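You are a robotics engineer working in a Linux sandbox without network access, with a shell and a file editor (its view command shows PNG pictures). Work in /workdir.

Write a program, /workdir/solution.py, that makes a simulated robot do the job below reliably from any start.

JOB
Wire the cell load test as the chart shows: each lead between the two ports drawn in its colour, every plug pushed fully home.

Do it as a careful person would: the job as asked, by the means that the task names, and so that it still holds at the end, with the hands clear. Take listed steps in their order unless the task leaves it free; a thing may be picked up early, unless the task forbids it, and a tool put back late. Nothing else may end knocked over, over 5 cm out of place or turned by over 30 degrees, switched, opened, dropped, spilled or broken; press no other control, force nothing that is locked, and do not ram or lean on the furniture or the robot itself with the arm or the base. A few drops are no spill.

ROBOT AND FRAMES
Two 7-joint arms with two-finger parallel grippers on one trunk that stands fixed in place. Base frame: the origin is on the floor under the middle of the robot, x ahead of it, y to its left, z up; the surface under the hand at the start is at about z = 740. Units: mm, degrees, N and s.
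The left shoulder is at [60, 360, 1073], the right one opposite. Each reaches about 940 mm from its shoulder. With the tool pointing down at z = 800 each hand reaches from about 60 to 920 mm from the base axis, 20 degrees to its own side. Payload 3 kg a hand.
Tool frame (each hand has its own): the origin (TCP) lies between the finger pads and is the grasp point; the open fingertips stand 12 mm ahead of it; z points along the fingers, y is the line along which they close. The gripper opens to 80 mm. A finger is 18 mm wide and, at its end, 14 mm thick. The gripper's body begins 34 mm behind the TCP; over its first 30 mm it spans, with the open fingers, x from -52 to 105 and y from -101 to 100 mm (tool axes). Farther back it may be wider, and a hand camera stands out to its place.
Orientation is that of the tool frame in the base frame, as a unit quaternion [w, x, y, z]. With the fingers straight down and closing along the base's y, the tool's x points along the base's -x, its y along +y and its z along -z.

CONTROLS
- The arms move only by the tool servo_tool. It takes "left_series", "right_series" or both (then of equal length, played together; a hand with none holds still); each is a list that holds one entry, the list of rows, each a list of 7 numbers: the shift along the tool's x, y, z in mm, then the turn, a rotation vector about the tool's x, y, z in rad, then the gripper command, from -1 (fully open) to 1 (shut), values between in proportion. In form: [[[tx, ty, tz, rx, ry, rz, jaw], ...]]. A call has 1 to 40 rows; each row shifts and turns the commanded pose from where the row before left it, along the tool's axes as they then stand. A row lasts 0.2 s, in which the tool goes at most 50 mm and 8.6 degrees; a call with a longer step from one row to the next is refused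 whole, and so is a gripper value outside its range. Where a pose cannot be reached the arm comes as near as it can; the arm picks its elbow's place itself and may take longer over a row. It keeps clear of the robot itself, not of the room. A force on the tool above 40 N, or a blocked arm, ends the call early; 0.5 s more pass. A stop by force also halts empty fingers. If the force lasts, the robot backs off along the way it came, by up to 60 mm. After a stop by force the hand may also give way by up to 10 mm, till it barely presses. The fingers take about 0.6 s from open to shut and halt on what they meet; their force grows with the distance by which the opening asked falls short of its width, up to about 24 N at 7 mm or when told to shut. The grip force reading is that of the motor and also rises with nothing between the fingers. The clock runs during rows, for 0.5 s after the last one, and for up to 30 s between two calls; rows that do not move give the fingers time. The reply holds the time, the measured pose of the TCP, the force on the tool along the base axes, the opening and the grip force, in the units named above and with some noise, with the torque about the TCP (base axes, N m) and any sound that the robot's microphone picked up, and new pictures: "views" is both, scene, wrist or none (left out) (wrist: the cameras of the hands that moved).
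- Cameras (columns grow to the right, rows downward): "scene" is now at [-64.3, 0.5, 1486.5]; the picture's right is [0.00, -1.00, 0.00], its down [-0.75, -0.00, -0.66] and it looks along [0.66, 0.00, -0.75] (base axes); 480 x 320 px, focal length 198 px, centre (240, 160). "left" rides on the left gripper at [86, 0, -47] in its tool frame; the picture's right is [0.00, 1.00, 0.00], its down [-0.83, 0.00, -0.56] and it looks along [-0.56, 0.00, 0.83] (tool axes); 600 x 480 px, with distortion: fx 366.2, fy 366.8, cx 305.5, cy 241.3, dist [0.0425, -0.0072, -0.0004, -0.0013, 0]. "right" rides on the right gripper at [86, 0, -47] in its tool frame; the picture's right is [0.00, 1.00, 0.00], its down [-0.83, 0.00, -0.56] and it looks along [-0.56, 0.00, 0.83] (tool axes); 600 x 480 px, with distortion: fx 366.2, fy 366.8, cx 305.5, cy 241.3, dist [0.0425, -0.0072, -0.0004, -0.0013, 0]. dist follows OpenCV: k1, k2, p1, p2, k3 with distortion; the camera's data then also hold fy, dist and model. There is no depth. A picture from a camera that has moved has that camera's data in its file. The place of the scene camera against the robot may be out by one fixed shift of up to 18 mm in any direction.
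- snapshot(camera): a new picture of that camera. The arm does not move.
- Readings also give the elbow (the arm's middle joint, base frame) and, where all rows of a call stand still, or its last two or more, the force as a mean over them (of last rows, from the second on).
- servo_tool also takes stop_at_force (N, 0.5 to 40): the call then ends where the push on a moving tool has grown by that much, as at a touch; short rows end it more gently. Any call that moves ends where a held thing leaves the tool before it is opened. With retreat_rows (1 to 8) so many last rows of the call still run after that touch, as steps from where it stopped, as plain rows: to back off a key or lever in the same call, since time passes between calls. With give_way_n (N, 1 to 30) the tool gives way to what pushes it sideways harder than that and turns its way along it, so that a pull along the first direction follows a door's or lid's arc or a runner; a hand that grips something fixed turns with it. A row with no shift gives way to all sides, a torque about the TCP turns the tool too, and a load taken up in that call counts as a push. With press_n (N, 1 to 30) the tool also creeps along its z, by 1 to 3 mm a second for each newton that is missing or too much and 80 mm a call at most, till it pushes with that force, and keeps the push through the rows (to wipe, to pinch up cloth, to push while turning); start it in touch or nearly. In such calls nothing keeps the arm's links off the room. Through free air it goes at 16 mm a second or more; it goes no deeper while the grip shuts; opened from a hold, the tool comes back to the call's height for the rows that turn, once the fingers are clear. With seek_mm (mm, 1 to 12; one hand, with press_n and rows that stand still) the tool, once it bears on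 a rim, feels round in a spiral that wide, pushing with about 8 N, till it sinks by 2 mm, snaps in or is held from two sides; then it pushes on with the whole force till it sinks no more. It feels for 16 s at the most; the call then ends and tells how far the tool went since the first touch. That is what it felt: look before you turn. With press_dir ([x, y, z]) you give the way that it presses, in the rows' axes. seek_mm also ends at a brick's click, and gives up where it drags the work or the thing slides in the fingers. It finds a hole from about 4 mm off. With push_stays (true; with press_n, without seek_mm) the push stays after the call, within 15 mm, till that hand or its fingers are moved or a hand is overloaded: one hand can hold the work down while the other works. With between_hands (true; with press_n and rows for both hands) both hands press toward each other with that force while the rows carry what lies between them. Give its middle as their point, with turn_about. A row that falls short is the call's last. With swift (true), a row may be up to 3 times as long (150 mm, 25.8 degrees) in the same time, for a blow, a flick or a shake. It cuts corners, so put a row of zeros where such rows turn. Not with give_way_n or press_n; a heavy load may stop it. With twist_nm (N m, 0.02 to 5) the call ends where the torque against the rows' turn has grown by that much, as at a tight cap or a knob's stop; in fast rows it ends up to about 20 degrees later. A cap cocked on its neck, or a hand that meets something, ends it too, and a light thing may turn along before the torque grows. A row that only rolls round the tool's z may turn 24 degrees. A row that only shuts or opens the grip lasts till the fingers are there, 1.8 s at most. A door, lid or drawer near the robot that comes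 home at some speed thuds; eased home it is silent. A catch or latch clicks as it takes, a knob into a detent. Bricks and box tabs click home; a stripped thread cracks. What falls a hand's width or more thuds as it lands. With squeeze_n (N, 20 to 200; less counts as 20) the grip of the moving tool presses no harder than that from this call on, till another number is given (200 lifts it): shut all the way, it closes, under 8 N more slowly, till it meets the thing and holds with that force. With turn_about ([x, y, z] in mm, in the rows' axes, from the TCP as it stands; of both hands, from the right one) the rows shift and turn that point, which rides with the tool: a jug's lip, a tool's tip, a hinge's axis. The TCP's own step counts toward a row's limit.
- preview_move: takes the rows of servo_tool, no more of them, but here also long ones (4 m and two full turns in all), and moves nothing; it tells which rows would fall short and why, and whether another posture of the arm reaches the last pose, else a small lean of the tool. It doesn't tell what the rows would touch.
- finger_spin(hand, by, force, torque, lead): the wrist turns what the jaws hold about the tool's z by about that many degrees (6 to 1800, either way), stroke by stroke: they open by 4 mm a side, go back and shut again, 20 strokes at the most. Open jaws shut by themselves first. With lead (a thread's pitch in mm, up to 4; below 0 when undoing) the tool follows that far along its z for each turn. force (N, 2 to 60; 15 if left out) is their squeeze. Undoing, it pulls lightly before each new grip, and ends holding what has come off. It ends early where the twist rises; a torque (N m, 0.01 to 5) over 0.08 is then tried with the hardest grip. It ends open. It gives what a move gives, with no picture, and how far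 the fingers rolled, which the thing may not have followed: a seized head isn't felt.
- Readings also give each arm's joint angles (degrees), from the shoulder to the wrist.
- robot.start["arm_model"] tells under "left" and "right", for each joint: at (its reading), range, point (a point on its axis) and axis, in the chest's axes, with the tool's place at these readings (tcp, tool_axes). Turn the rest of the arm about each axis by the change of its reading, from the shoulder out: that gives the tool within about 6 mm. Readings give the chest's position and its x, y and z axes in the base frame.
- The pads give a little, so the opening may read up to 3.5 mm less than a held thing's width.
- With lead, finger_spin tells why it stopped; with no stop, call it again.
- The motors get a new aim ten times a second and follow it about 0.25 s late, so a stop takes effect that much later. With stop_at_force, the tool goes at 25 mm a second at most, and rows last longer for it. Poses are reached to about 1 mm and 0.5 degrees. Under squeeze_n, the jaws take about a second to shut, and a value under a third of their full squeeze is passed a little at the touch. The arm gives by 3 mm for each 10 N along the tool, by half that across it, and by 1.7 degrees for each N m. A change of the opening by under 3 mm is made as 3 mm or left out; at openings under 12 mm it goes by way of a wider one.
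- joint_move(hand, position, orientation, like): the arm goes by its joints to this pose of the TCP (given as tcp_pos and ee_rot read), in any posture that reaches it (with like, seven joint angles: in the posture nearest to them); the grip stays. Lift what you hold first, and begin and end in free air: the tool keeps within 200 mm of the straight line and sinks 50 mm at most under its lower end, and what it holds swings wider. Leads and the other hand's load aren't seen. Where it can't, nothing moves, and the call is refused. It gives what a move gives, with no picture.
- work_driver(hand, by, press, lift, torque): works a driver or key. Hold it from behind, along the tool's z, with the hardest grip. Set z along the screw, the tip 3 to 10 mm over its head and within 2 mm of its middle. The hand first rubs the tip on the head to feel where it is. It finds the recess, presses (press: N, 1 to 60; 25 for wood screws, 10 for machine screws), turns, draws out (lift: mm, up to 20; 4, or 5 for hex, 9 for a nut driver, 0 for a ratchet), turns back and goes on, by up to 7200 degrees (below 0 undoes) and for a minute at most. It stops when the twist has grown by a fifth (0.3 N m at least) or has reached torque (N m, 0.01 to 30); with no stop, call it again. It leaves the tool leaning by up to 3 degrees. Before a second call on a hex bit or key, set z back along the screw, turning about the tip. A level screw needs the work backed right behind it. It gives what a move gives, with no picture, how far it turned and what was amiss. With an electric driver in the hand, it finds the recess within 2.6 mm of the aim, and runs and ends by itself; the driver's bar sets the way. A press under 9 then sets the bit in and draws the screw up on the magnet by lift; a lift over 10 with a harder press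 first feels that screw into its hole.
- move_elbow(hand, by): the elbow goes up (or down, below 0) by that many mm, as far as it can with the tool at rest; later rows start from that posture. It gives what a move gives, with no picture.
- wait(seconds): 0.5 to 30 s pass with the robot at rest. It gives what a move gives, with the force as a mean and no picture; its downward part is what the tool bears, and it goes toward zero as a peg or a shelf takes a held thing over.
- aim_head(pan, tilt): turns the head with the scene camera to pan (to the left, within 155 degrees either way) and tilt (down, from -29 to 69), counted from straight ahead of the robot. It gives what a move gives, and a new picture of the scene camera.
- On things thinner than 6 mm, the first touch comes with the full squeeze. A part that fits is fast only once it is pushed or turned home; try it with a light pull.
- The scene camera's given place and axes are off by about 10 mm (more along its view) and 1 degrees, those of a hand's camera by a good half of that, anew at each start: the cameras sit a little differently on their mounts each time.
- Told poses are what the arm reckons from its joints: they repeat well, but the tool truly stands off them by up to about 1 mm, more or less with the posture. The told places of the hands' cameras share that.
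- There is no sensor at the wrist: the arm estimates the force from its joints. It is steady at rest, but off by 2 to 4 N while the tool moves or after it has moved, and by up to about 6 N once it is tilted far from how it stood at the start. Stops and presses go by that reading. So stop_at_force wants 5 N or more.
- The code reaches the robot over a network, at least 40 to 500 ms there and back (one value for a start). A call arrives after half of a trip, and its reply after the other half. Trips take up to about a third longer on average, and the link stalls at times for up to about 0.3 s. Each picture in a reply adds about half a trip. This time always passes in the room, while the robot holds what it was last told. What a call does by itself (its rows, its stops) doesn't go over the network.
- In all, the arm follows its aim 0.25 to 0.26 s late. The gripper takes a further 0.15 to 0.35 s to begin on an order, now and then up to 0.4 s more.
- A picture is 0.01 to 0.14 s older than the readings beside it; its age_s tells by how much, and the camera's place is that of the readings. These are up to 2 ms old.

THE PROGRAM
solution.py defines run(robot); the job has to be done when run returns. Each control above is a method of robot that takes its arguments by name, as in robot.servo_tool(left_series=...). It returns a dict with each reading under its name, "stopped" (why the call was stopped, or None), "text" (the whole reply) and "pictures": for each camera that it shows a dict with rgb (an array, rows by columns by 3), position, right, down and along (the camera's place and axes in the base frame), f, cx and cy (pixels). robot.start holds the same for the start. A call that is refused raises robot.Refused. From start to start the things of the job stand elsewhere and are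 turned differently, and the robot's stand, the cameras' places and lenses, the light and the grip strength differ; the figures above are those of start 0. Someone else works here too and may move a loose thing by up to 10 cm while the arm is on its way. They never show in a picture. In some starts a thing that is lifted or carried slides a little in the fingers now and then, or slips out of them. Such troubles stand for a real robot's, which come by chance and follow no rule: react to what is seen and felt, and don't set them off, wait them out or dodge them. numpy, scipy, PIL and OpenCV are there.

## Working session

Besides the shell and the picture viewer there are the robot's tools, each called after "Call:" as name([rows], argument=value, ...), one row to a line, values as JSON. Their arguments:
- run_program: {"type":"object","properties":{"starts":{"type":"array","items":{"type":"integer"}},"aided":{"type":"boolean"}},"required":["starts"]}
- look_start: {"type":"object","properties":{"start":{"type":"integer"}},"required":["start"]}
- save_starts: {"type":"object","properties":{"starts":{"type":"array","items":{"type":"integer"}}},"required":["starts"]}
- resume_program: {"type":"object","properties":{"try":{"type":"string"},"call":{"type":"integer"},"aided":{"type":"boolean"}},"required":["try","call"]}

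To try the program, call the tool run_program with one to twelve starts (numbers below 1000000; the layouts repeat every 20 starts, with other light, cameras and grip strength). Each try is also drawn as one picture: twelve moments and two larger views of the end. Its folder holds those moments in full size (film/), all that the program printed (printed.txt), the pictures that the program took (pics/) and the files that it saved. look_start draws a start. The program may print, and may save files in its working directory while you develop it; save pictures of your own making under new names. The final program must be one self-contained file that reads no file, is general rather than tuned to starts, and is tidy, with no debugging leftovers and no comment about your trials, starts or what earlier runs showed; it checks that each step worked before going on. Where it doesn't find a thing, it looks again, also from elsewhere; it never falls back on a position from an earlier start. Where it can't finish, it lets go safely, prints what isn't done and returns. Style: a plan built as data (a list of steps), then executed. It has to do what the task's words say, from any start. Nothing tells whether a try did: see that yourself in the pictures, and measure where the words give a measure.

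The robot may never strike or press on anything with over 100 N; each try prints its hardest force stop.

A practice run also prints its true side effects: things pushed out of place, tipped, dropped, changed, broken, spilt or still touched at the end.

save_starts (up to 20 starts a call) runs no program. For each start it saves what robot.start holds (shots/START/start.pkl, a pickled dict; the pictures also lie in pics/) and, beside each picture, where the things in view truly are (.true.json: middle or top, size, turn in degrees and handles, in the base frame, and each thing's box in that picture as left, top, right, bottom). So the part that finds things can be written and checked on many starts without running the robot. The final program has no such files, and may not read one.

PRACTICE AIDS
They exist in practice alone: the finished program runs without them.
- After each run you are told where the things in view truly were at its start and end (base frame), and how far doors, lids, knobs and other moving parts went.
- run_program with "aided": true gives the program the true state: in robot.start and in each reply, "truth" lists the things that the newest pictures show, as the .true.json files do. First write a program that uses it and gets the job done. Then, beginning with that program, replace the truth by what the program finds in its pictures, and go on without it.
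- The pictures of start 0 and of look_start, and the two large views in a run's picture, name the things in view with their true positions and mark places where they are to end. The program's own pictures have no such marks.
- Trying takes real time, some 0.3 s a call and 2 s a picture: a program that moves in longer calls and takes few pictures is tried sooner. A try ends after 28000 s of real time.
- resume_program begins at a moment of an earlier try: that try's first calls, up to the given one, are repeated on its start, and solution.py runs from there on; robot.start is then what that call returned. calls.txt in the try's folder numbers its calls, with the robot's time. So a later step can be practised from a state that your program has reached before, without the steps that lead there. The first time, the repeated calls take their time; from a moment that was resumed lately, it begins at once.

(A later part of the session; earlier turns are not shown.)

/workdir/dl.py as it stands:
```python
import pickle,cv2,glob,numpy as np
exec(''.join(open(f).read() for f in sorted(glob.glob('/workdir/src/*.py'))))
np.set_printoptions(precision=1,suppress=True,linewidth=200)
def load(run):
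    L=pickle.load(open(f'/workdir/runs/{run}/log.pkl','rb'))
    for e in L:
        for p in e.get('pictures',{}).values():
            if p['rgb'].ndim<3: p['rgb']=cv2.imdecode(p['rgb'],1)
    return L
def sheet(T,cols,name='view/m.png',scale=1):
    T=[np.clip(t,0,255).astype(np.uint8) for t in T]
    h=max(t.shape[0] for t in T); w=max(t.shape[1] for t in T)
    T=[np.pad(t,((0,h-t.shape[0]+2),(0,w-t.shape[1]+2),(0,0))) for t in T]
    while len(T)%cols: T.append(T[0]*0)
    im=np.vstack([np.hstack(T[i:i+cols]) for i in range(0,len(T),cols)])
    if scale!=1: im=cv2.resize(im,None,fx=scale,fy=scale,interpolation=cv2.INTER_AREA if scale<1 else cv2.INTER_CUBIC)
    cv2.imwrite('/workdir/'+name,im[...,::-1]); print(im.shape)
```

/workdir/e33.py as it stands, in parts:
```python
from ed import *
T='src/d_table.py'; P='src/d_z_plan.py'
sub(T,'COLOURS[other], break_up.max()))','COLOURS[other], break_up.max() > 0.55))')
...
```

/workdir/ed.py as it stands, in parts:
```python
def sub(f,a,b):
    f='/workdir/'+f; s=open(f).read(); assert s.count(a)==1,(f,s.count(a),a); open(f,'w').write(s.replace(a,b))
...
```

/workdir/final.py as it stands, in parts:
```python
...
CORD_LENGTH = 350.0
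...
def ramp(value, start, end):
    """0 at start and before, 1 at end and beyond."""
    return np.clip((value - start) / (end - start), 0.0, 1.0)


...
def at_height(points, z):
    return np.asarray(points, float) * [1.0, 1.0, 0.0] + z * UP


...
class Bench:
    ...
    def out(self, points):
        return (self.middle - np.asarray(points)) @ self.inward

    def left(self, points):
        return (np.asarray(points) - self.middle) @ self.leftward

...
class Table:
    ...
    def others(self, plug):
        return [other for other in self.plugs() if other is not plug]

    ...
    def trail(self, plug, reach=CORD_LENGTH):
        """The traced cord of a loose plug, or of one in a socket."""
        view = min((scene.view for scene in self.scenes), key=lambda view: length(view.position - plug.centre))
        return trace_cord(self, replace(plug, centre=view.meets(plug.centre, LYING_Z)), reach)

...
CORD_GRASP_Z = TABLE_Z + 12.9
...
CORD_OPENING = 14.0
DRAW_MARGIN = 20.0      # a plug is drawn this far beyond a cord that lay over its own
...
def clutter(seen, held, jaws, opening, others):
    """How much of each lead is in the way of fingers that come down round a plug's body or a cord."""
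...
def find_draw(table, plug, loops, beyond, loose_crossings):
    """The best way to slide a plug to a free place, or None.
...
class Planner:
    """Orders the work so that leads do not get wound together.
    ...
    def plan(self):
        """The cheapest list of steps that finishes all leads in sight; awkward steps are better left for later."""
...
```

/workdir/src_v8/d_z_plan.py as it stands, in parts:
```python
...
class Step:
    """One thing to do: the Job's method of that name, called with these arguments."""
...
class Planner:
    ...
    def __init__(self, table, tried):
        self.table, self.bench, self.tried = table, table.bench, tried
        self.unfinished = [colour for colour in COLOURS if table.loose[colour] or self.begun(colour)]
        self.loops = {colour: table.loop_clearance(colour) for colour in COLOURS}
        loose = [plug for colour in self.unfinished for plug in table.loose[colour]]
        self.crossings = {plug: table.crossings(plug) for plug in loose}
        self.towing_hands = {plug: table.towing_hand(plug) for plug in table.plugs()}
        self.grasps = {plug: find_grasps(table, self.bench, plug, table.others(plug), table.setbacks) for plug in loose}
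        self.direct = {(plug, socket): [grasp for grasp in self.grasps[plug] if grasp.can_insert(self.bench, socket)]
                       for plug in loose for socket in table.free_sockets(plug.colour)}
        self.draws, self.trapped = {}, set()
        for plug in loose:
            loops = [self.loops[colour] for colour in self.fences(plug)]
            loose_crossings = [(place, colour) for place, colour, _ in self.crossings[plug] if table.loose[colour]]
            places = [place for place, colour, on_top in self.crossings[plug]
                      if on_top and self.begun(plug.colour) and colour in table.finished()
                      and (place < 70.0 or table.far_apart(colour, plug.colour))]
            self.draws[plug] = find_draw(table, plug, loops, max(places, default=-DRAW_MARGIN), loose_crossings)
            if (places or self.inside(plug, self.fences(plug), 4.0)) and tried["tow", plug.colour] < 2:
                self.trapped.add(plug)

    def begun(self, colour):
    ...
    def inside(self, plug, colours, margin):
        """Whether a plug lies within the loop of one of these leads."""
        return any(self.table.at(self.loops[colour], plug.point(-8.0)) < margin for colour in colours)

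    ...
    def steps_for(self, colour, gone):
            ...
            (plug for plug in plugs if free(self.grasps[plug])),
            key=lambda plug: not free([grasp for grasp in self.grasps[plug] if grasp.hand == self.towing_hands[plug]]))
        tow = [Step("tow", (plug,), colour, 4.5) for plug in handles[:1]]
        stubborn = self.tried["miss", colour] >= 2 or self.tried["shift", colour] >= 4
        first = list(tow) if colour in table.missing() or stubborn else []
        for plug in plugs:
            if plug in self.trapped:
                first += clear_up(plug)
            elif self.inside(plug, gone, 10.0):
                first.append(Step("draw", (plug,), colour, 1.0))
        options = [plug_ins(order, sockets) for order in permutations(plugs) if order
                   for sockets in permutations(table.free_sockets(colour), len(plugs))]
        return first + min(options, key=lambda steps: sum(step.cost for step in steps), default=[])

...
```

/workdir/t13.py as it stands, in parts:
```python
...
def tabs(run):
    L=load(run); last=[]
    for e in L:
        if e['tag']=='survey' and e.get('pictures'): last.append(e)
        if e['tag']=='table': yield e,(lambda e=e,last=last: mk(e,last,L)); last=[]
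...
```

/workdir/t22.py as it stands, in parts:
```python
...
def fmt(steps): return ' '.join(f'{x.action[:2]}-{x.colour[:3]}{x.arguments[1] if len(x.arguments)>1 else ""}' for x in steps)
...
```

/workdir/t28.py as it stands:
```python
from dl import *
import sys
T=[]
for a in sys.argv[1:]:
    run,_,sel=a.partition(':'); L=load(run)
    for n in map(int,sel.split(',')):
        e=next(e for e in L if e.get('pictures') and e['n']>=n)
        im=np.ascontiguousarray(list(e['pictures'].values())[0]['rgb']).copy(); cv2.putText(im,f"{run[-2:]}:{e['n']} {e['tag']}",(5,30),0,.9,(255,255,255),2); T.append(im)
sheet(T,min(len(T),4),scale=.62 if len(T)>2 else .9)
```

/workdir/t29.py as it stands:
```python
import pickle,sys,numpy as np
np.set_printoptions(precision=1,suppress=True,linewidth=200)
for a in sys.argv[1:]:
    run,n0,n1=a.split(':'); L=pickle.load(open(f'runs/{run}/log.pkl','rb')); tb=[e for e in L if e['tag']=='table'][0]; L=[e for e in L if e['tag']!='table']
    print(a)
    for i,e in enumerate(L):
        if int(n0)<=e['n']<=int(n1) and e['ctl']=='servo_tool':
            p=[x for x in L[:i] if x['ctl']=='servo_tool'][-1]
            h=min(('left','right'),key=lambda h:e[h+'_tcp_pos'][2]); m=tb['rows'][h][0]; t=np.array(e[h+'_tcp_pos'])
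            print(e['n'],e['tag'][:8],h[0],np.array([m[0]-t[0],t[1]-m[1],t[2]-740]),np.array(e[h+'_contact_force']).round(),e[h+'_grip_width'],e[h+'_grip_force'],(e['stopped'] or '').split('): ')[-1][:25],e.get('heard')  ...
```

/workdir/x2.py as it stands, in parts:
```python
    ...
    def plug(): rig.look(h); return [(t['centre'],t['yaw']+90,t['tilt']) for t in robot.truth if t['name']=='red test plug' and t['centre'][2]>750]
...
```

```bash
cd /workdir; grep -v "stands_out" runs/035_start109/trace.txt | cut -c1-125 | head -190
```

```text
[0 t=0] locate_bench
[3 t=2] calibrate right
    mount [ 0.5  0.6 -4.9  0.   0.1 -0.3] Bench(middle=array([674.7,  62.4, 765.7]), yaw=-0.024782220829705732)
[21 t=29] calibrate left
    mount [-1.  -6.7 -3.1 -0.2 -0.2 -0.2] Bench(middle=array([674.5,  62.3, 764.9]), yaw=0.03618734052911458)
[38 t=55] study_chart
[43 t=63] wire
   plan pl-bla5 pl-bla9 pl-red6 pl-red4 pl-gre8 pl-gre7 dr-yel dr-yel pl-yel0 pl-yel2 pl-blu3 pl-blu1
[47 t=68] plug_in black(126,-66,-4) 5
    grasp r along -3.0 tilt 0.0  clutter 0.0  w11.2 
    carried (42,-2,-0) True
     # 56 plug_in the force on the tool changed by as much | None
     # 57 press it sank and bears again, or is held from | None
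    press 24.0 False out 21.2
     # 58 press  | snap
    press 30.0 True out 15.5
   plan pl-bla9 pl-red6 pl-red4 pl-gre8 pl-gre7 dr-yel dr-yel pl-yel0 pl-yel2 pl-blu3 pl-blu1
[64 t=120] plug_in black(127,-118,-29) 9
    grasp r along -3.0 tilt 0.0  clutter 0.0  w10.9 
    carried (43,-234,-0) True
     # 74 press it sank and bears again, or is held from | None
    press 24.0 False out 19.9
     # 75 press  | snap
    press 30.0 True out 14.9
   plan pl-red6 pl-red4 pl-gre8 pl-gre7 pl-blu3 pl-blu1 to-yel to-yel pl-yel0 to-yel pl-yel2
[81 t=178] plug_in red(143,86,-19) 6
    grasp l along -3.0 tilt 0.0  clutter 0.1  w10.9 
    carried (43,-78,0) True
     # 90 plug_in the force on the tool changed by as much | None
     # 91 press it sank and bears again, or is held from | snap
    press 24.0 True out 18.0
    press 22.0 True out 17.5
   plan pl-red4 pl-gre8 pl-gre7 pl-blu3 pl-blu1 to-yel to-yel pl-yel0 to-yel pl-yel2
[98 t=238] plug_in red(113,128,63) 4
    grasp l along -3.0 tilt 0.0  clutter 0.0  w11.2 
    carried (42,38,0) True
     # 107 plug_in the force on the tool changed by as much | None
     # 108 press it sank and bears again, or is held from | snap
    press 24.0 True out 17.1
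    press 22.0 True out 16.6
   plan pl-gre8 pl-gre7 pl-blu3 pl-blu1 sh-yel0 pl-yel0 sh-yel2 pl-yel2
[115 t=284] plug_in green(115,183,-3) 8
    grasp l along -3.0 tilt 0.0  clutter 0.0  w11.2 
    carried (42,-194,0) True
     # 124 plug_in the force on the tool changed by as much | None
     # 125 press it sank and bears again, or is held from | snap
    press 24.0 True out 17.5
    press 22.0 True out 17.1
   plan pl-gre7 pl-blu3 pl-blu1 sh-yel0 pl-yel0 sh-yel2 pl-yel2
[132 t=353] plug_in green(114,117,79) 7
    grasp l along -3.0 tilt 0.0  clutter 0.0  w10.9 
    carried (43,-118,0) True
     # 141 plug_in the force on the tool changed by as much | None
     # 142 press it sank and bears again, or is held from | snap
    press 24.0 True out 17.3
    press 22.0 True out 17.1
   plan pl-blu3 pl-blu1 sh-yel0 pl-yel0 sh-yel2 pl-yel2
[149 t=416] plug_in blue(159,-194,-6) 3
    grasp r along -3.0 tilt 0.0  clutter 0.4  w11.2 
    carried (42,78,-0) True
     # 158 plug_in the force on the tool changed by as much | None
     # 159 press it sank and bears again, or is held from | snap
    press 24.0 True out 16.3
    press 22.0 True out 16.0
   plan pl-blu1 sh-yel0 pl-yel0 sh-yel2 pl-yel2
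[166 t=476] plug_in blue(147,-224,-82) 1
    grasp l along -3.0 tilt 0.0  clutter 0.0  w10.9 
    carried (43,194,0) True
     # 175 plug_in the force on the tool changed by as much | None
     # 176 press it sank and bears again, or is held from | snap
    press 24.0 True out 17.2
    press 22.0 True out 16.9
   plan sh-yel0 pl-yel0 sh-yel2 pl-yel2
[183 t=544] shift yellow(29,6,33) 0
    grasp l along -10.0 tilt 6.0  clutter 6.6 FIRST w11.2 back54
     # 191 carry the force on the tool changed by as much | None
    carried yellow(160,34,63) False
     # 192 carry the force on the tool changed by as much | None
    carried yellow(27,2,9) False
     # 193 lay_down the force on the tool changed by as much | None
     # 195 let_go the force on the tool changed by as much | None
     # 197 let_go the force on the tool changed by as much | None
     # 200 let_go the force on the tool changed by as much | None
     # 203 let_go the force on the tool changed by as much | None
     # 206 let_go the force on the tool changed by as much | None
     # 209 let_go the force on the tool changed by as much | None
     # 212 let_go the force on the tool changed by as much | None
     # 215 let_go the force on the tool changed by as much | None
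   TROUBLE the yellow lead was held back
     # 217 survey the force on the tool passed its limit a | None
   plan sh-yel0 pl-yel0 sh-yel2 pl-yel2
[220 t=619] shift yellow(26,-14,42) 0
   TROUBLE no room for the fingers at the yellow plug
     # 224 survey the force on the tool passed its limit a | None
   plan sh-yel0 pl-yel0 sh-yel2 pl-yel2
[227 t=631] shift yellow(27,-17,42) 0
   TROUBLE no room for the fingers at the yellow plug
     # 231 survey the force on the tool passed its limit a | None
   plan sh-yel0 pl-yel0 sh-yel2 pl-yel2
[234 t=643] shift yellow(28,-29,33) 0
   TROUBLE no room for the fingers at the yellow plug
     # 238 survey the force on the tool passed its limit a | None
   plan sh-yel0 pl-yel0 sh-yel2 pl-yel2
[241 t=654] shift yellow(26,-28,36) 0
   TROUBLE no room for the fingers at the yellow plug
     # 245 survey the force on the tool passed its limit a | None
   plan sh-yel0 pl-yel0 sh-yel2 pl-yel2
[248 t=666] shift yellow(33,-27,33) 0
   TROUBLE something is in the way of the fingers
   plan sh-yel2 pl-yel2 sh-yel0 pl-yel0
[259 t=692] shift yellow(31,-33,27) 2
   TROUBLE the fingers did not close on the yellow plug alone
   plan sh-yel2 pl-yel2 sh-yel0 pl-yel0
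[271 t=719] shift yellow(32,-34,21) 2
   TROUBLE something is in the way of the fingers
   plan sh-yel0 pl-yel0 sh-yel2 pl-yel2
[282 t=744] shift yellow(32,-39,13) 0
   TROUBLE no room for the fingers at the yellow plug
   plan sh-yel0 pl-yel0 sh-yel2 pl-yel2
[289 t=757] shift yellow(32,-39,13) 0
     # 294 reach_down the force on the tool changed by as much | None
   TROUBLE something is in the way of the fingers
   plan sh-yel0 pl-yel0 sh-yel2 pl-yel2
[300 t=782] shift yellow(-3,-43,19) 0
   TROUBLE the yellow plug is out of reach
   plan sh-yel0 pl-yel0 sh-yel2 pl-yel2
[304 t=787] shift yellow(-3,-43,19) 0
   TROUBLE the yellow plug is out of reach
   plan sh-yel0 pl-yel0 sh-yel2 pl-yel2
[308 t=792] shift yellow(-3,-43,20) 0
   TROUBLE the yellow plug is out of reach
   plan sh-yel0 pl-yel0 sh-yel2 pl-yel2
[312 t=797] shift yellow(-3,-43,20) 0
   TROUBLE the yellow plug is out of reach
   plan sh-yel0 pl-yel0 sh-yel2 pl-yel2
[316 t=802] shift yellow(-3,-43,19) 0
   TROUBLE the yellow plug is out of reach
   plan sh-yel0 pl-yel0 sh-yel2 pl-yel2
[320 t=806] shift yellow(-3,-43,19) 0
   TROUBLE the yellow plug is out of reach
   plan sh-yel0 pl-yel0 sh-yel2 pl-yel2
[332 t=822] shift yellow(-4,-42,20) 0
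   TROUBLE the yellow plug is out of reach
   plan to-yel to-yel to-yel pl-yel0 to-yel pl-yel2
[340 t=832] tow yellow(72,-162,-96)
   TROUBLE the yellow plug is not where it was seen
   plan sh-yel0 pl-yel0 sh-yel2 pl-yel2
[355 t=859] shift yellow(92,-73,-129) 0
   TROUBLE the yellow plug is not where it was seen
   plan sh-yel0 pl-yel0 sh-yel2 pl-yel2
[370 t=888] shift yellow(-4,-42,19) 0
   TROUBLE the yellow plug is out of reach
   plan sh-yel0 pl-yel0 sh-yel2 pl-yel2
[382 t=904] shift yellow(-4,-42,19) 0
   TROUBLE the yellow plug is out of reach
   plan sh-yel0 pl-yel0 sh-yel2 pl-yel2
[394 t=920] shift yellow(43,-45,-169) 0
   TROUBLE the yellow plug is out of reach
   plan sh-yel0 pl-yel0 sh-yel2 pl-yel2
[406 t=936] shift yellow(43,-45,-168) 0
   TROUBLE the yellow plug is out of reach
   plan sh-yel0 pl-yel0 sh-yel2 pl-yel2
[418 t=952] shift yellow(-4,-42,20) 0
   TROUBLE the yellow plug is out of reach
   plan sh-yel0 pl-yel0 sh-yel2 pl-yel2
[430 t=969] shift yellow(43,-45,-168) 0
   TROUBLE the yellow plug is out of reach
   plan sh-yel0 pl-yel0 sh-yel2 pl-yel2
[442 t=985] shift yellow(43,-45,-167) 0
   TROUBLE the yellow plug is out of reach
Traceback (most recent call last):
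  File "solution.py", line 1627, in g
    try: r=f(self,*a,**k)
           ~^^^^^^^^^^^^^
  File "solution.py", line 1187, in do
    getattr(self, step.action)(*step.arguments)
    ~~~~~~~~~~~~~~~~~~~~~~~~~~^^^^^^^^^^^^^^^^^
  File "solution.py", line 1474, in shift
    raise Trouble(f"the {plug.colour} plug is out of reach")
<run_path>.Trouble: the yellow plug is out of reach

During handling of the above exception, another exception occurred:

Traceback (most recent call last):
  File "solution.py", line 1669, in run
    try: real_run(SPY[0])
         ~~~~~~~~^^^^^^^^
  File "solution.py", line 1591, in run
    job.do(step)
    ~~~~~~^^^^^^
```

View /workdir/runs/035_start109/film.png

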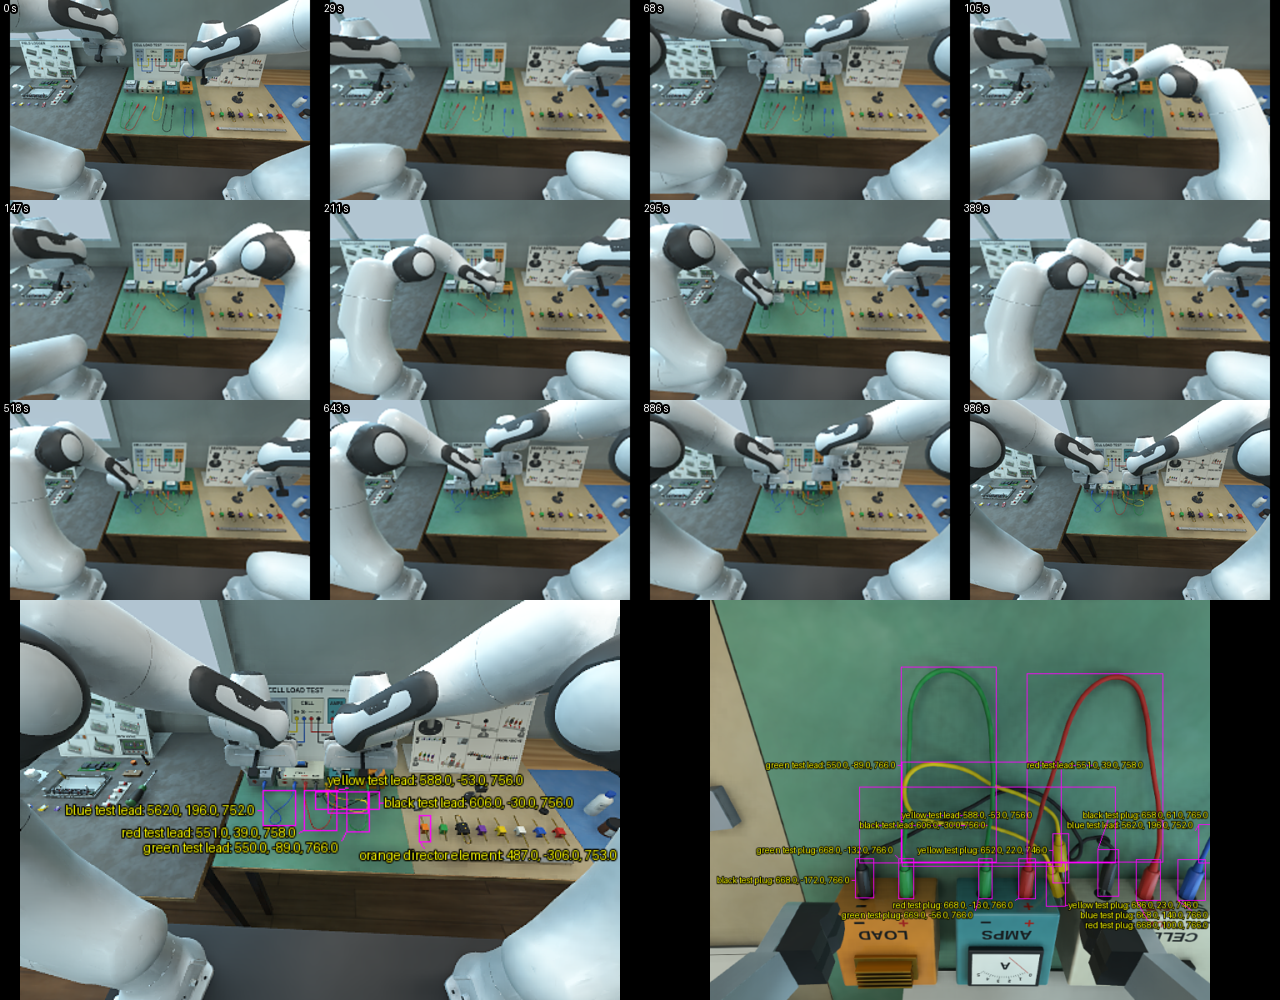

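```bash
cd /workdir && cat vt.py; python3 vt.py 035_start109 0 225
```

```text
import sys
from dl import *
def tables(run):
    L=load(run); last=[]; out=[]
    for e in L:
        if e['tag']=='survey' and e.get('pictures'): last.append(e)
        if e['tag']=='table': out.append((e,last)); last=[]
    return out
def top(e,pics,draw=True):
    bench=Bench(*e['bench'])
    O,A=np.meshgrid(np.arange(-25,350.),np.arange(350,-370,-1.),indexing='ij'); grid=bench.place(O,A,TABLE_Z+4)
    im=np.zeros(grid.shape,np.uint8)
    for q in pics[:2]:
        h=list(q['pictures'])[0]; v=View(q['pictures'][h],e['mount'][h])
        m=v.shows(grid)&((A>0) if h=='left' else (A<=0)); im[m]=v.sample(grid)[m]
    px=lambda p:(int(round(350-bench.left(p))),int(round(bench.out(p)+25)))
    if draw:
        for c,ce,y,s in e['plugs']:
            if ce[2]<760: p=Plug(c,ce,y); cv2.line(im,px(p.point(0)),px(p.point(36)),(255,0,255),1); cv2.putText(im,f'{s:.2f}'[1:],px(p.point(0,-12)),0,.5,(255,255,255),1)
    cv2.putText(im,str(e['n']),(5,360),0,1,(255,255,255),2)
    return im
if __name__=='__main__':
    T=tables(sys.argv[1]); a,b=int(sys.argv[2]),int(sys.argv[3]); st=int(sys.argv[4]) if len(sys.argv)>4 else 1
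    sel=T[a:b:st]; print(len(T)); sheet([top(*t) for t in sel],3 if len(sel)>4 else 2,scale=.7 if len(sel)>4 else 1)
34
(3167, 1516, 3)
```

View /workdir/view/m.png

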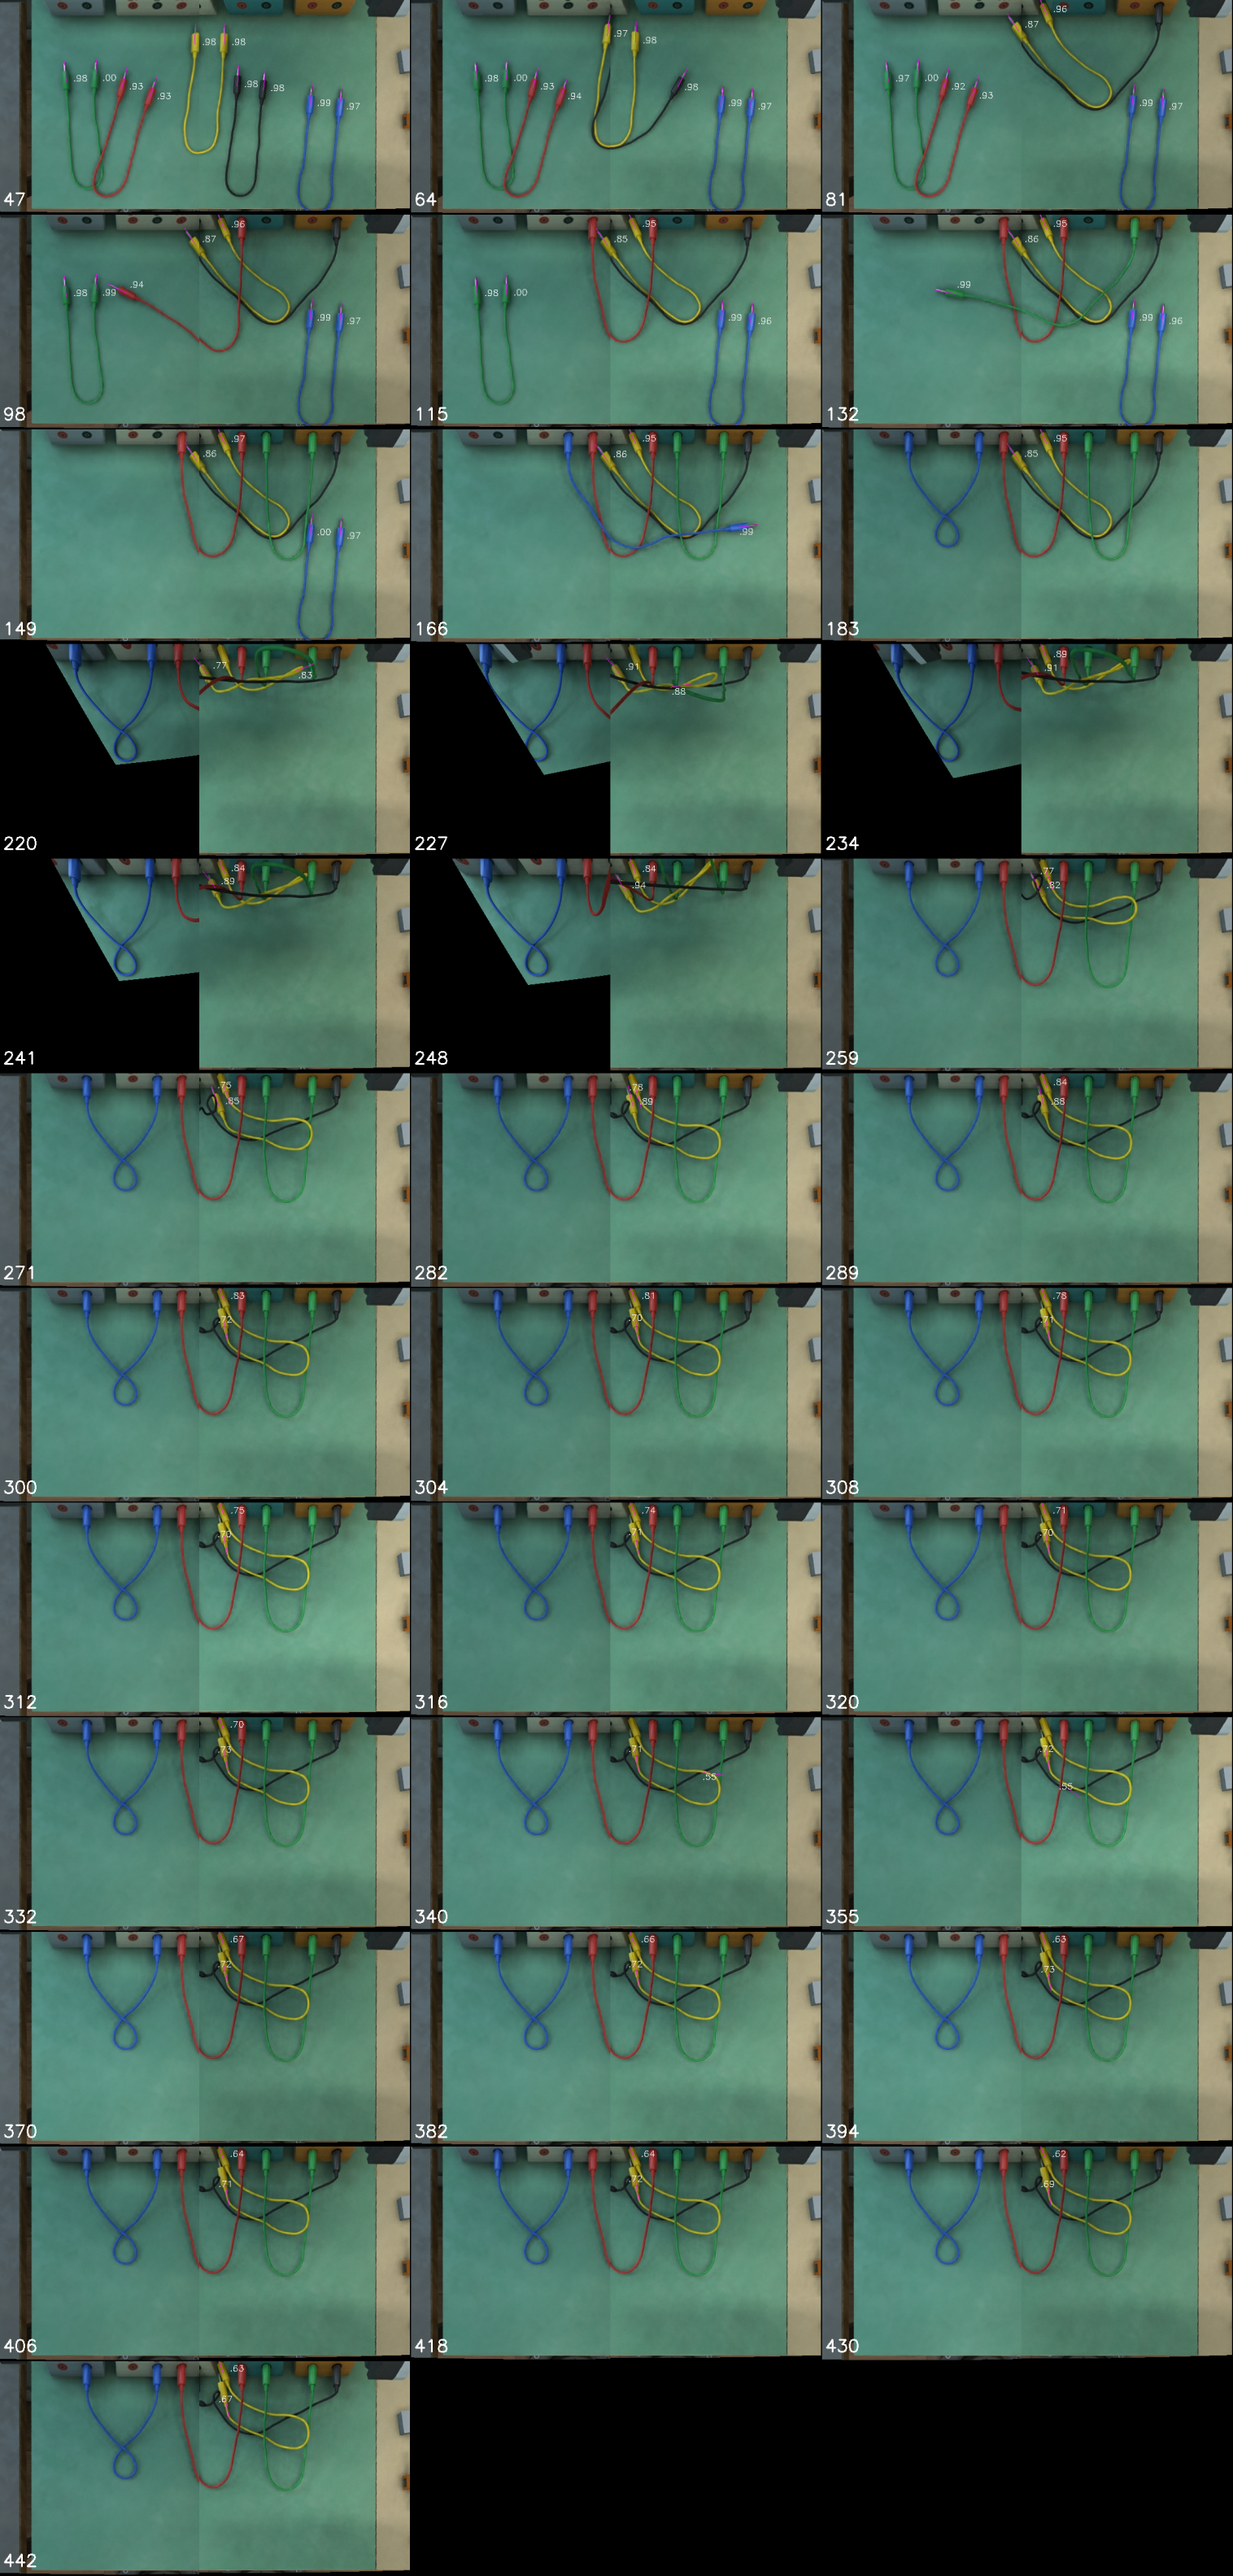

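```bash
cd /workdir && python3 t29.py 035_start109:184:226 | cut -c1-100; python3 t28.py 035_start109:186,218,219,223
```

```text
035_start109:184:226
184 pick_up l [162.3 135.2 275.3] [ 1. -1.  0.] 79.9 0.1  
185 pick_up l [38.3  1.5 78.9] [ 2. -0. -1.] 27.9 0.2  
187 reach_do l [37.3  0.3 46.4] [ 2.  0. -2.] 27.9 0.0  
188 reach_do l [36.9  0.3 14.9] [ 0.  1. -0.] 27.9 0.0  
189 pick_up l [39.4  0.2 14.4] [-5. -1. -0.] 11.6 22.2  
190 pick_up l [90.8 -8.2 19. ] [ 0. -0. -2.] 11.2 21.4  
191 carry l [114.9   4.1  78.8] [ 3. -1. -4.] 11.2 22.3 the force on the tool cha 
192 carry l [38.3  0.1 61.3] [ 1. -1. -2.] 11.6 22.4 the force on the tool cha 
193 lay_down l [37.8 -0.1 59.7] [ 2. -1. -1.] 11.2 22.1 the force on the tool cha 
194 let_go l [38.   0.2 59.6] [ 1. -1.  0.] 21.4 0.4  
195 let_go l [ 38.3   1.3 100.2] [-1.  1. -7.] 21.4 0.1 the force on the tool cha 
196 let_go l [ 38.1   0.5 100.4] [-1.  1. -8.] 21.4 0.0  
197 let_go l [ 40.5   2.3 105.9] [ -1.  -1. -10.] 21.4 0.1 the force on the tool cha 
198 let_go l [42.4  0.6 89.6] [ 2. -1. -2.] 21.4 0.3  
199 let_go l [42.5  0.6 89.5] [ 2. -1. -2.] 30.3 0.9  
200 let_go l [ 43.2   1.9 102. ] [ 0.  1. -7.] 30.3 0.0 the force on the tool cha 
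201 let_go l [40.3  2.2 85.5] [ 1. -1. -0.] 30.3 0.6  
202 let_go l [40.5  2.  85.1] [ 1. -1. -1.] 39.4 0.0  
203 let_go l [ 43.4   4.1 101.7] [ 1.  1. -9.] 39.1 0.1 the force on the tool cha 
204 let_go l [41.8  5.2 84.7] [ 2. -0. -0.] 39.4 0.8  
205 let_go l [41.9  5.2 84.6] [ 2. -0. -0.] 48.6 0.1  
206 let_go l [43.2  6.5 97.5] [-2.  1. -7.] 48.3 0.1 the force on the tool cha 
207 let_go l [46.   7.3 80.8] [ 2. -0. -0.] 48.6 0.0  
208 let_go l [46.1  7.4 80.8] [ 1. -0. -0.] 57.5 0.0  
209 let_go l [46.6  8.1 98.4] [ 1.  2. -7.] 57.1 0.1 the force on the tool cha 
210 let_go l [44.7 13.  81.7] [ 0. -1. -0.] 57.5 0.1  
211 let_go l [44.5 13.  81.4] [ 1. -1. -1.] 65.6 0.0  
212 let_go l [45.2 14.  97.4] [ 0.  2. -6.] 65.3 0.1 the force on the tool cha 
213 let_go l [43.3 19.7 80.7] [ 0. -1. -0.] 65.6 0.2  
214 let_go l [43.4 19.8 80.5] [ 0. -1. -0.] 74.5 0.1  
215 let_go l [44. 20. 97.] [-0.  0. -9.] 74.5 0.0 the force on the tool cha 
216 let_go l [43.7 19.9 79.8] [ 1. -1. -2.] 74.8 0.3  
217 survey l [ 84.   55.1 111.8] [  6.  -6. -15.] 79.9 0.7 the force on the tool pas 
218 survey l [ 83.5  55.4 111.3] [  5.  -5. -13.] 79.9 0.8  
221 pick_up l [ 83.6  54.9 111.3] [  5.  -6. -14.] 79.9 1.9  
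222 pick_up l [ 33.2 -21.2  87.2] [ 1.  0. -2.] 27.2 0.0  
224 survey l [ 80.8  37.2 117.3] [  5.  -2. -14.] 68.0 0.4 the force on the tool pas 
225 survey l [ 80.3  37.  116.4] [  3.  -1. -14.] 68.0 0.8  
(299, 1493, 3)
```

View /workdir/view/m.png

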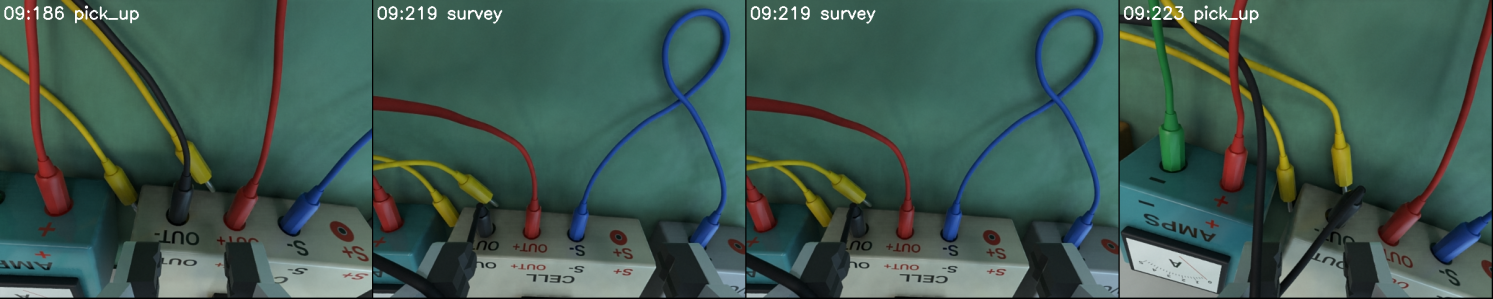

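```bash
cd /workdir && cat t26.py; echo; cat t22.py
```

```text
from t22 import *
T=[]
for a in sys.argv[1:]:
    run,_,sel=a.partition(':')
    for i,(e,f) in enumerate(tabs(run)):
        if str(e['n']) in sel.split(','):
            t=f(); p=Planner(t,Counter()); s=p.plan(); im=np.ascontiguousarray(t.rgb[:350,::-1][:,80:760].clip(0,255).astype(np.uint8))
            px=lambda q:(int(339-t.bench.left(q)),int(t.bench.out(q)))
            for plug,cr in p.crossings.items():
                tr=t.trail(plug)
                for pl,c,top_ in cr:
                    if top_: cv2.circle(im,px(tr[pl//5].centre),9,{'red':(255,0,0),'yellow':(255,255,0),'green':(0,255,0),'blue':(0,0,255),'black':(0,0,0)}[plug.colour],1)
                cv2.putText(im,f'{min([g.clutter.sum() for g in p.grasps[plug]],default=9):.1f}'+'T'*(plug in p.trapped),px(plug.point(0,-12)),0,.5,(255,255,255),1)
            cv2.putText(im,f'{run[-2:]}:{e["n"]} '+fmt(s[:5]),(5,340),0,.7,(255,255,255),2); T.append(im)
sheet(T,3 if len(T)>4 else 2,scale=.75 if len(T)>4 else 1)

from t13 import *
import time
def fmt(steps): return ' '.join(f'{x.action[:2]}-{x.colour[:3]}{x.arguments[1] if len(x.arguments)>1 else ""}' for x in steps)
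if __name__=='__main__':
  for a in sys.argv[1:]:
    run,_,sel=a.partition(':')
    for i,(e,f) in enumerate(tabs(run)):
        if (not sel and i==0) or str(e['n']) in sel.split(','):
            t0=time.time(); t=f(); t1=time.time(); p=Planner(t,Counter()); s=p.plan()
            print(run[-2:],e['n'],f'{t1-t0:.1f} {time.time()-t1:.1f}',fmt(s))
```

```bash
cd /workdir && nproc && cat t13.py | head -30 && python3 - <<'E'
from ed import sub
sub('src/d_z_plan.py','''            self.draws[plug] = find_draw(table, plug, loops, max(places, default=-DRAW_MARGIN), loose_crossings)
''','''            self.draws[plug] = find_draw(table, plug, loops, max(places, default=-DRAW_MARGIN), loose_crossings)
            if self.draws[plug] is None and all(grasp.clutter.sum() >= 1.0 for grasp in self.grasps[plug]):
                self.draws[plug] = find_draw(table, plug, [], -DRAW_MARGIN, loose_crossings)
''')
sub('src/d_z_plan.py','''            elif self.inside(plug, gone, 10.0):
                first.append(Step("draw", (plug,), colour, 1.0))
''','''            if self.inside(plug, gone, 10.0):
                boxed_in = 2.0 * ramp(self.bench.out(plug.centre), 80.0, 55.0)
                first.append(Step("draw", (plug,), colour, (plug not in self.trapped) + boxed_in))
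''')
E
python3 t22.py 035_start109:47,64,81,98,115,183,259,300,442
```

```text
2
from dl import *
from vt import tables
import sys
W=('yellow','blue','yellow','blue','red','black','red','green','green','black')
def mk(e,pics,L):
    bench=Bench(*e['bench']); sc=[]
    for q in pics:
        h=list(q['pictures'])[0]; v=View(q['pictures'][h],e['mount'][h])
        prev=[x for x in L if x.get('ctl')=='servo_tool' and x['n']<q['n']][-1]
        p=np.array(prev[h+'_tcp_pos']); w,x,y,z=prev[h+'_ee_rot']; R=Rotation.from_quat([x,y,z,w]).as_matrix(); half=prev[h+'_grip_width']/2
        for side in (-1.0, 1.0):
            v.hide(p+np.array([(x, side * (half + y), z) for z, thick in ((14.0, 17.0), (-34.0, 32.0)) for x in (-13.0, 13.0) for y in (-1.5, thick)])@R.T)
        sc.append(Scene(v,bench))
    return Table(sc,bench,W,e['plugged'],[Plug(*s) for s in e['setbacks']])
def tabs(run):
    L=load(run); last=[]
    for e in L:
        if e['tag']=='survey' and e.get('pictures'): last.append(e)
        if e['tag']=='table': yield e,(lambda e=e,last=last: mk(e,last,L)); last=[]
if __name__=='__main__':
  for run in ('015_start13','015_start4'):
    e,f=next(tabs(run)); t=f()
    for c in COLOURS:
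        a,b=t.loose[c]; tr=t.trail(a,450); d=[length((p.centre-b.point(SLEEVE_END))[:2]) for p in tr]; print(c,5*int(np.argmin(d)),round(min(d),1),end='; ')
09 47 1.4 1.6 pl-yel0 pl-yel2 pl-bla5 pl-bla9 dr-red pl-red6 pl-red4 pl-blu3 pl-blu1 dr-gre dr-gre pl-gre8 pl-gre7
09 64 1.4 1.5 pl-bla9 pl-red6 pl-red4 pl-gre8 pl-gre7 pl-blu3 pl-blu1 dr-yel dr-yel pl-yel0 pl-yel2
09 81 1.3 1.2 pl-red6 pl-red4 pl-gre8 pl-gre7 pl-blu3 pl-blu1 to-yel dr-yel dr-yel dr-yel dr-yel pl-yel0 pl-yel2
09 98 1.3 1.1 pl-red4 pl-gre8 pl-gre7 pl-blu3 pl-blu1 dr-yel dr-yel dr-yel dr-yel dr-yel pl-yel0 pl-yel2
09 115 1.3 1.0 pl-gre8 pl-gre7 dr-yel dr-yel dr-yel pl-yel0 dr-yel pl-yel2 pl-blu3 pl-blu1
09 183 1.4 0.5 dr-yel dr-yel dr-yel pl-yel0 dr-yel pl-yel2
09 259 1.5 0.5 sh-yel2 pl-yel2 sh-yel0 pl-yel0
09 300 1.6 0.3 dr-yel dr-yel pl-yel0 sh-yel2 pl-yel2
09 442 2.3 0.4 dr-yel dr-yel pl-yel2 sh-yel0 pl-yel0
```

```bash
cd /workdir && cat > t48.py <<'E'
from t22 import *
T=[]
for a in sys.argv[1:]:
    run,_,sel=a.partition(':')
    for i,(e,f) in enumerate(tabs(run)):
        if str(e['n']) in sel.split(','):
            t=f(); p=Planner(t,Counter()); s=p.plan(); im=np.ascontiguousarray(t.rgb[:300,::-1][:,280:700].clip(0,255).astype(np.uint8))
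            px=lambda q:(int(139-t.bench.left(q)),int(t.bench.out(q)))
            for plug in p.draws:
                tr=t.trail(plug,0.7*CORD_LENGTH); d=p.draws[plug]
                h=[clutter(t,q,replace(q,centre=at_height(q.centre,CORD_GRASP_Z)),CORD_OPENING,t.others(plug)).sum() for q in tr]
                for q,x in zip(tr,h): cv2.circle(im,px(q.centre),1,(255,255,255) if x<1 else (255,0,255),-1)
                if d: cv2.arrowedLine(im,px(d.hold.centre),px(d.end),(0,255,255),1)
            cv2.putText(im,f'{run[-2:]}:{e["n"]} '+fmt(s[:3]),(5,290),0,.6,(255,255,255),2); T.append(im)
sheet(T,3,scale=1.15)
E
python3 t48.py 035_start109:81,183,259,271,289,300
```

```text
(695, 1456, 3)
```

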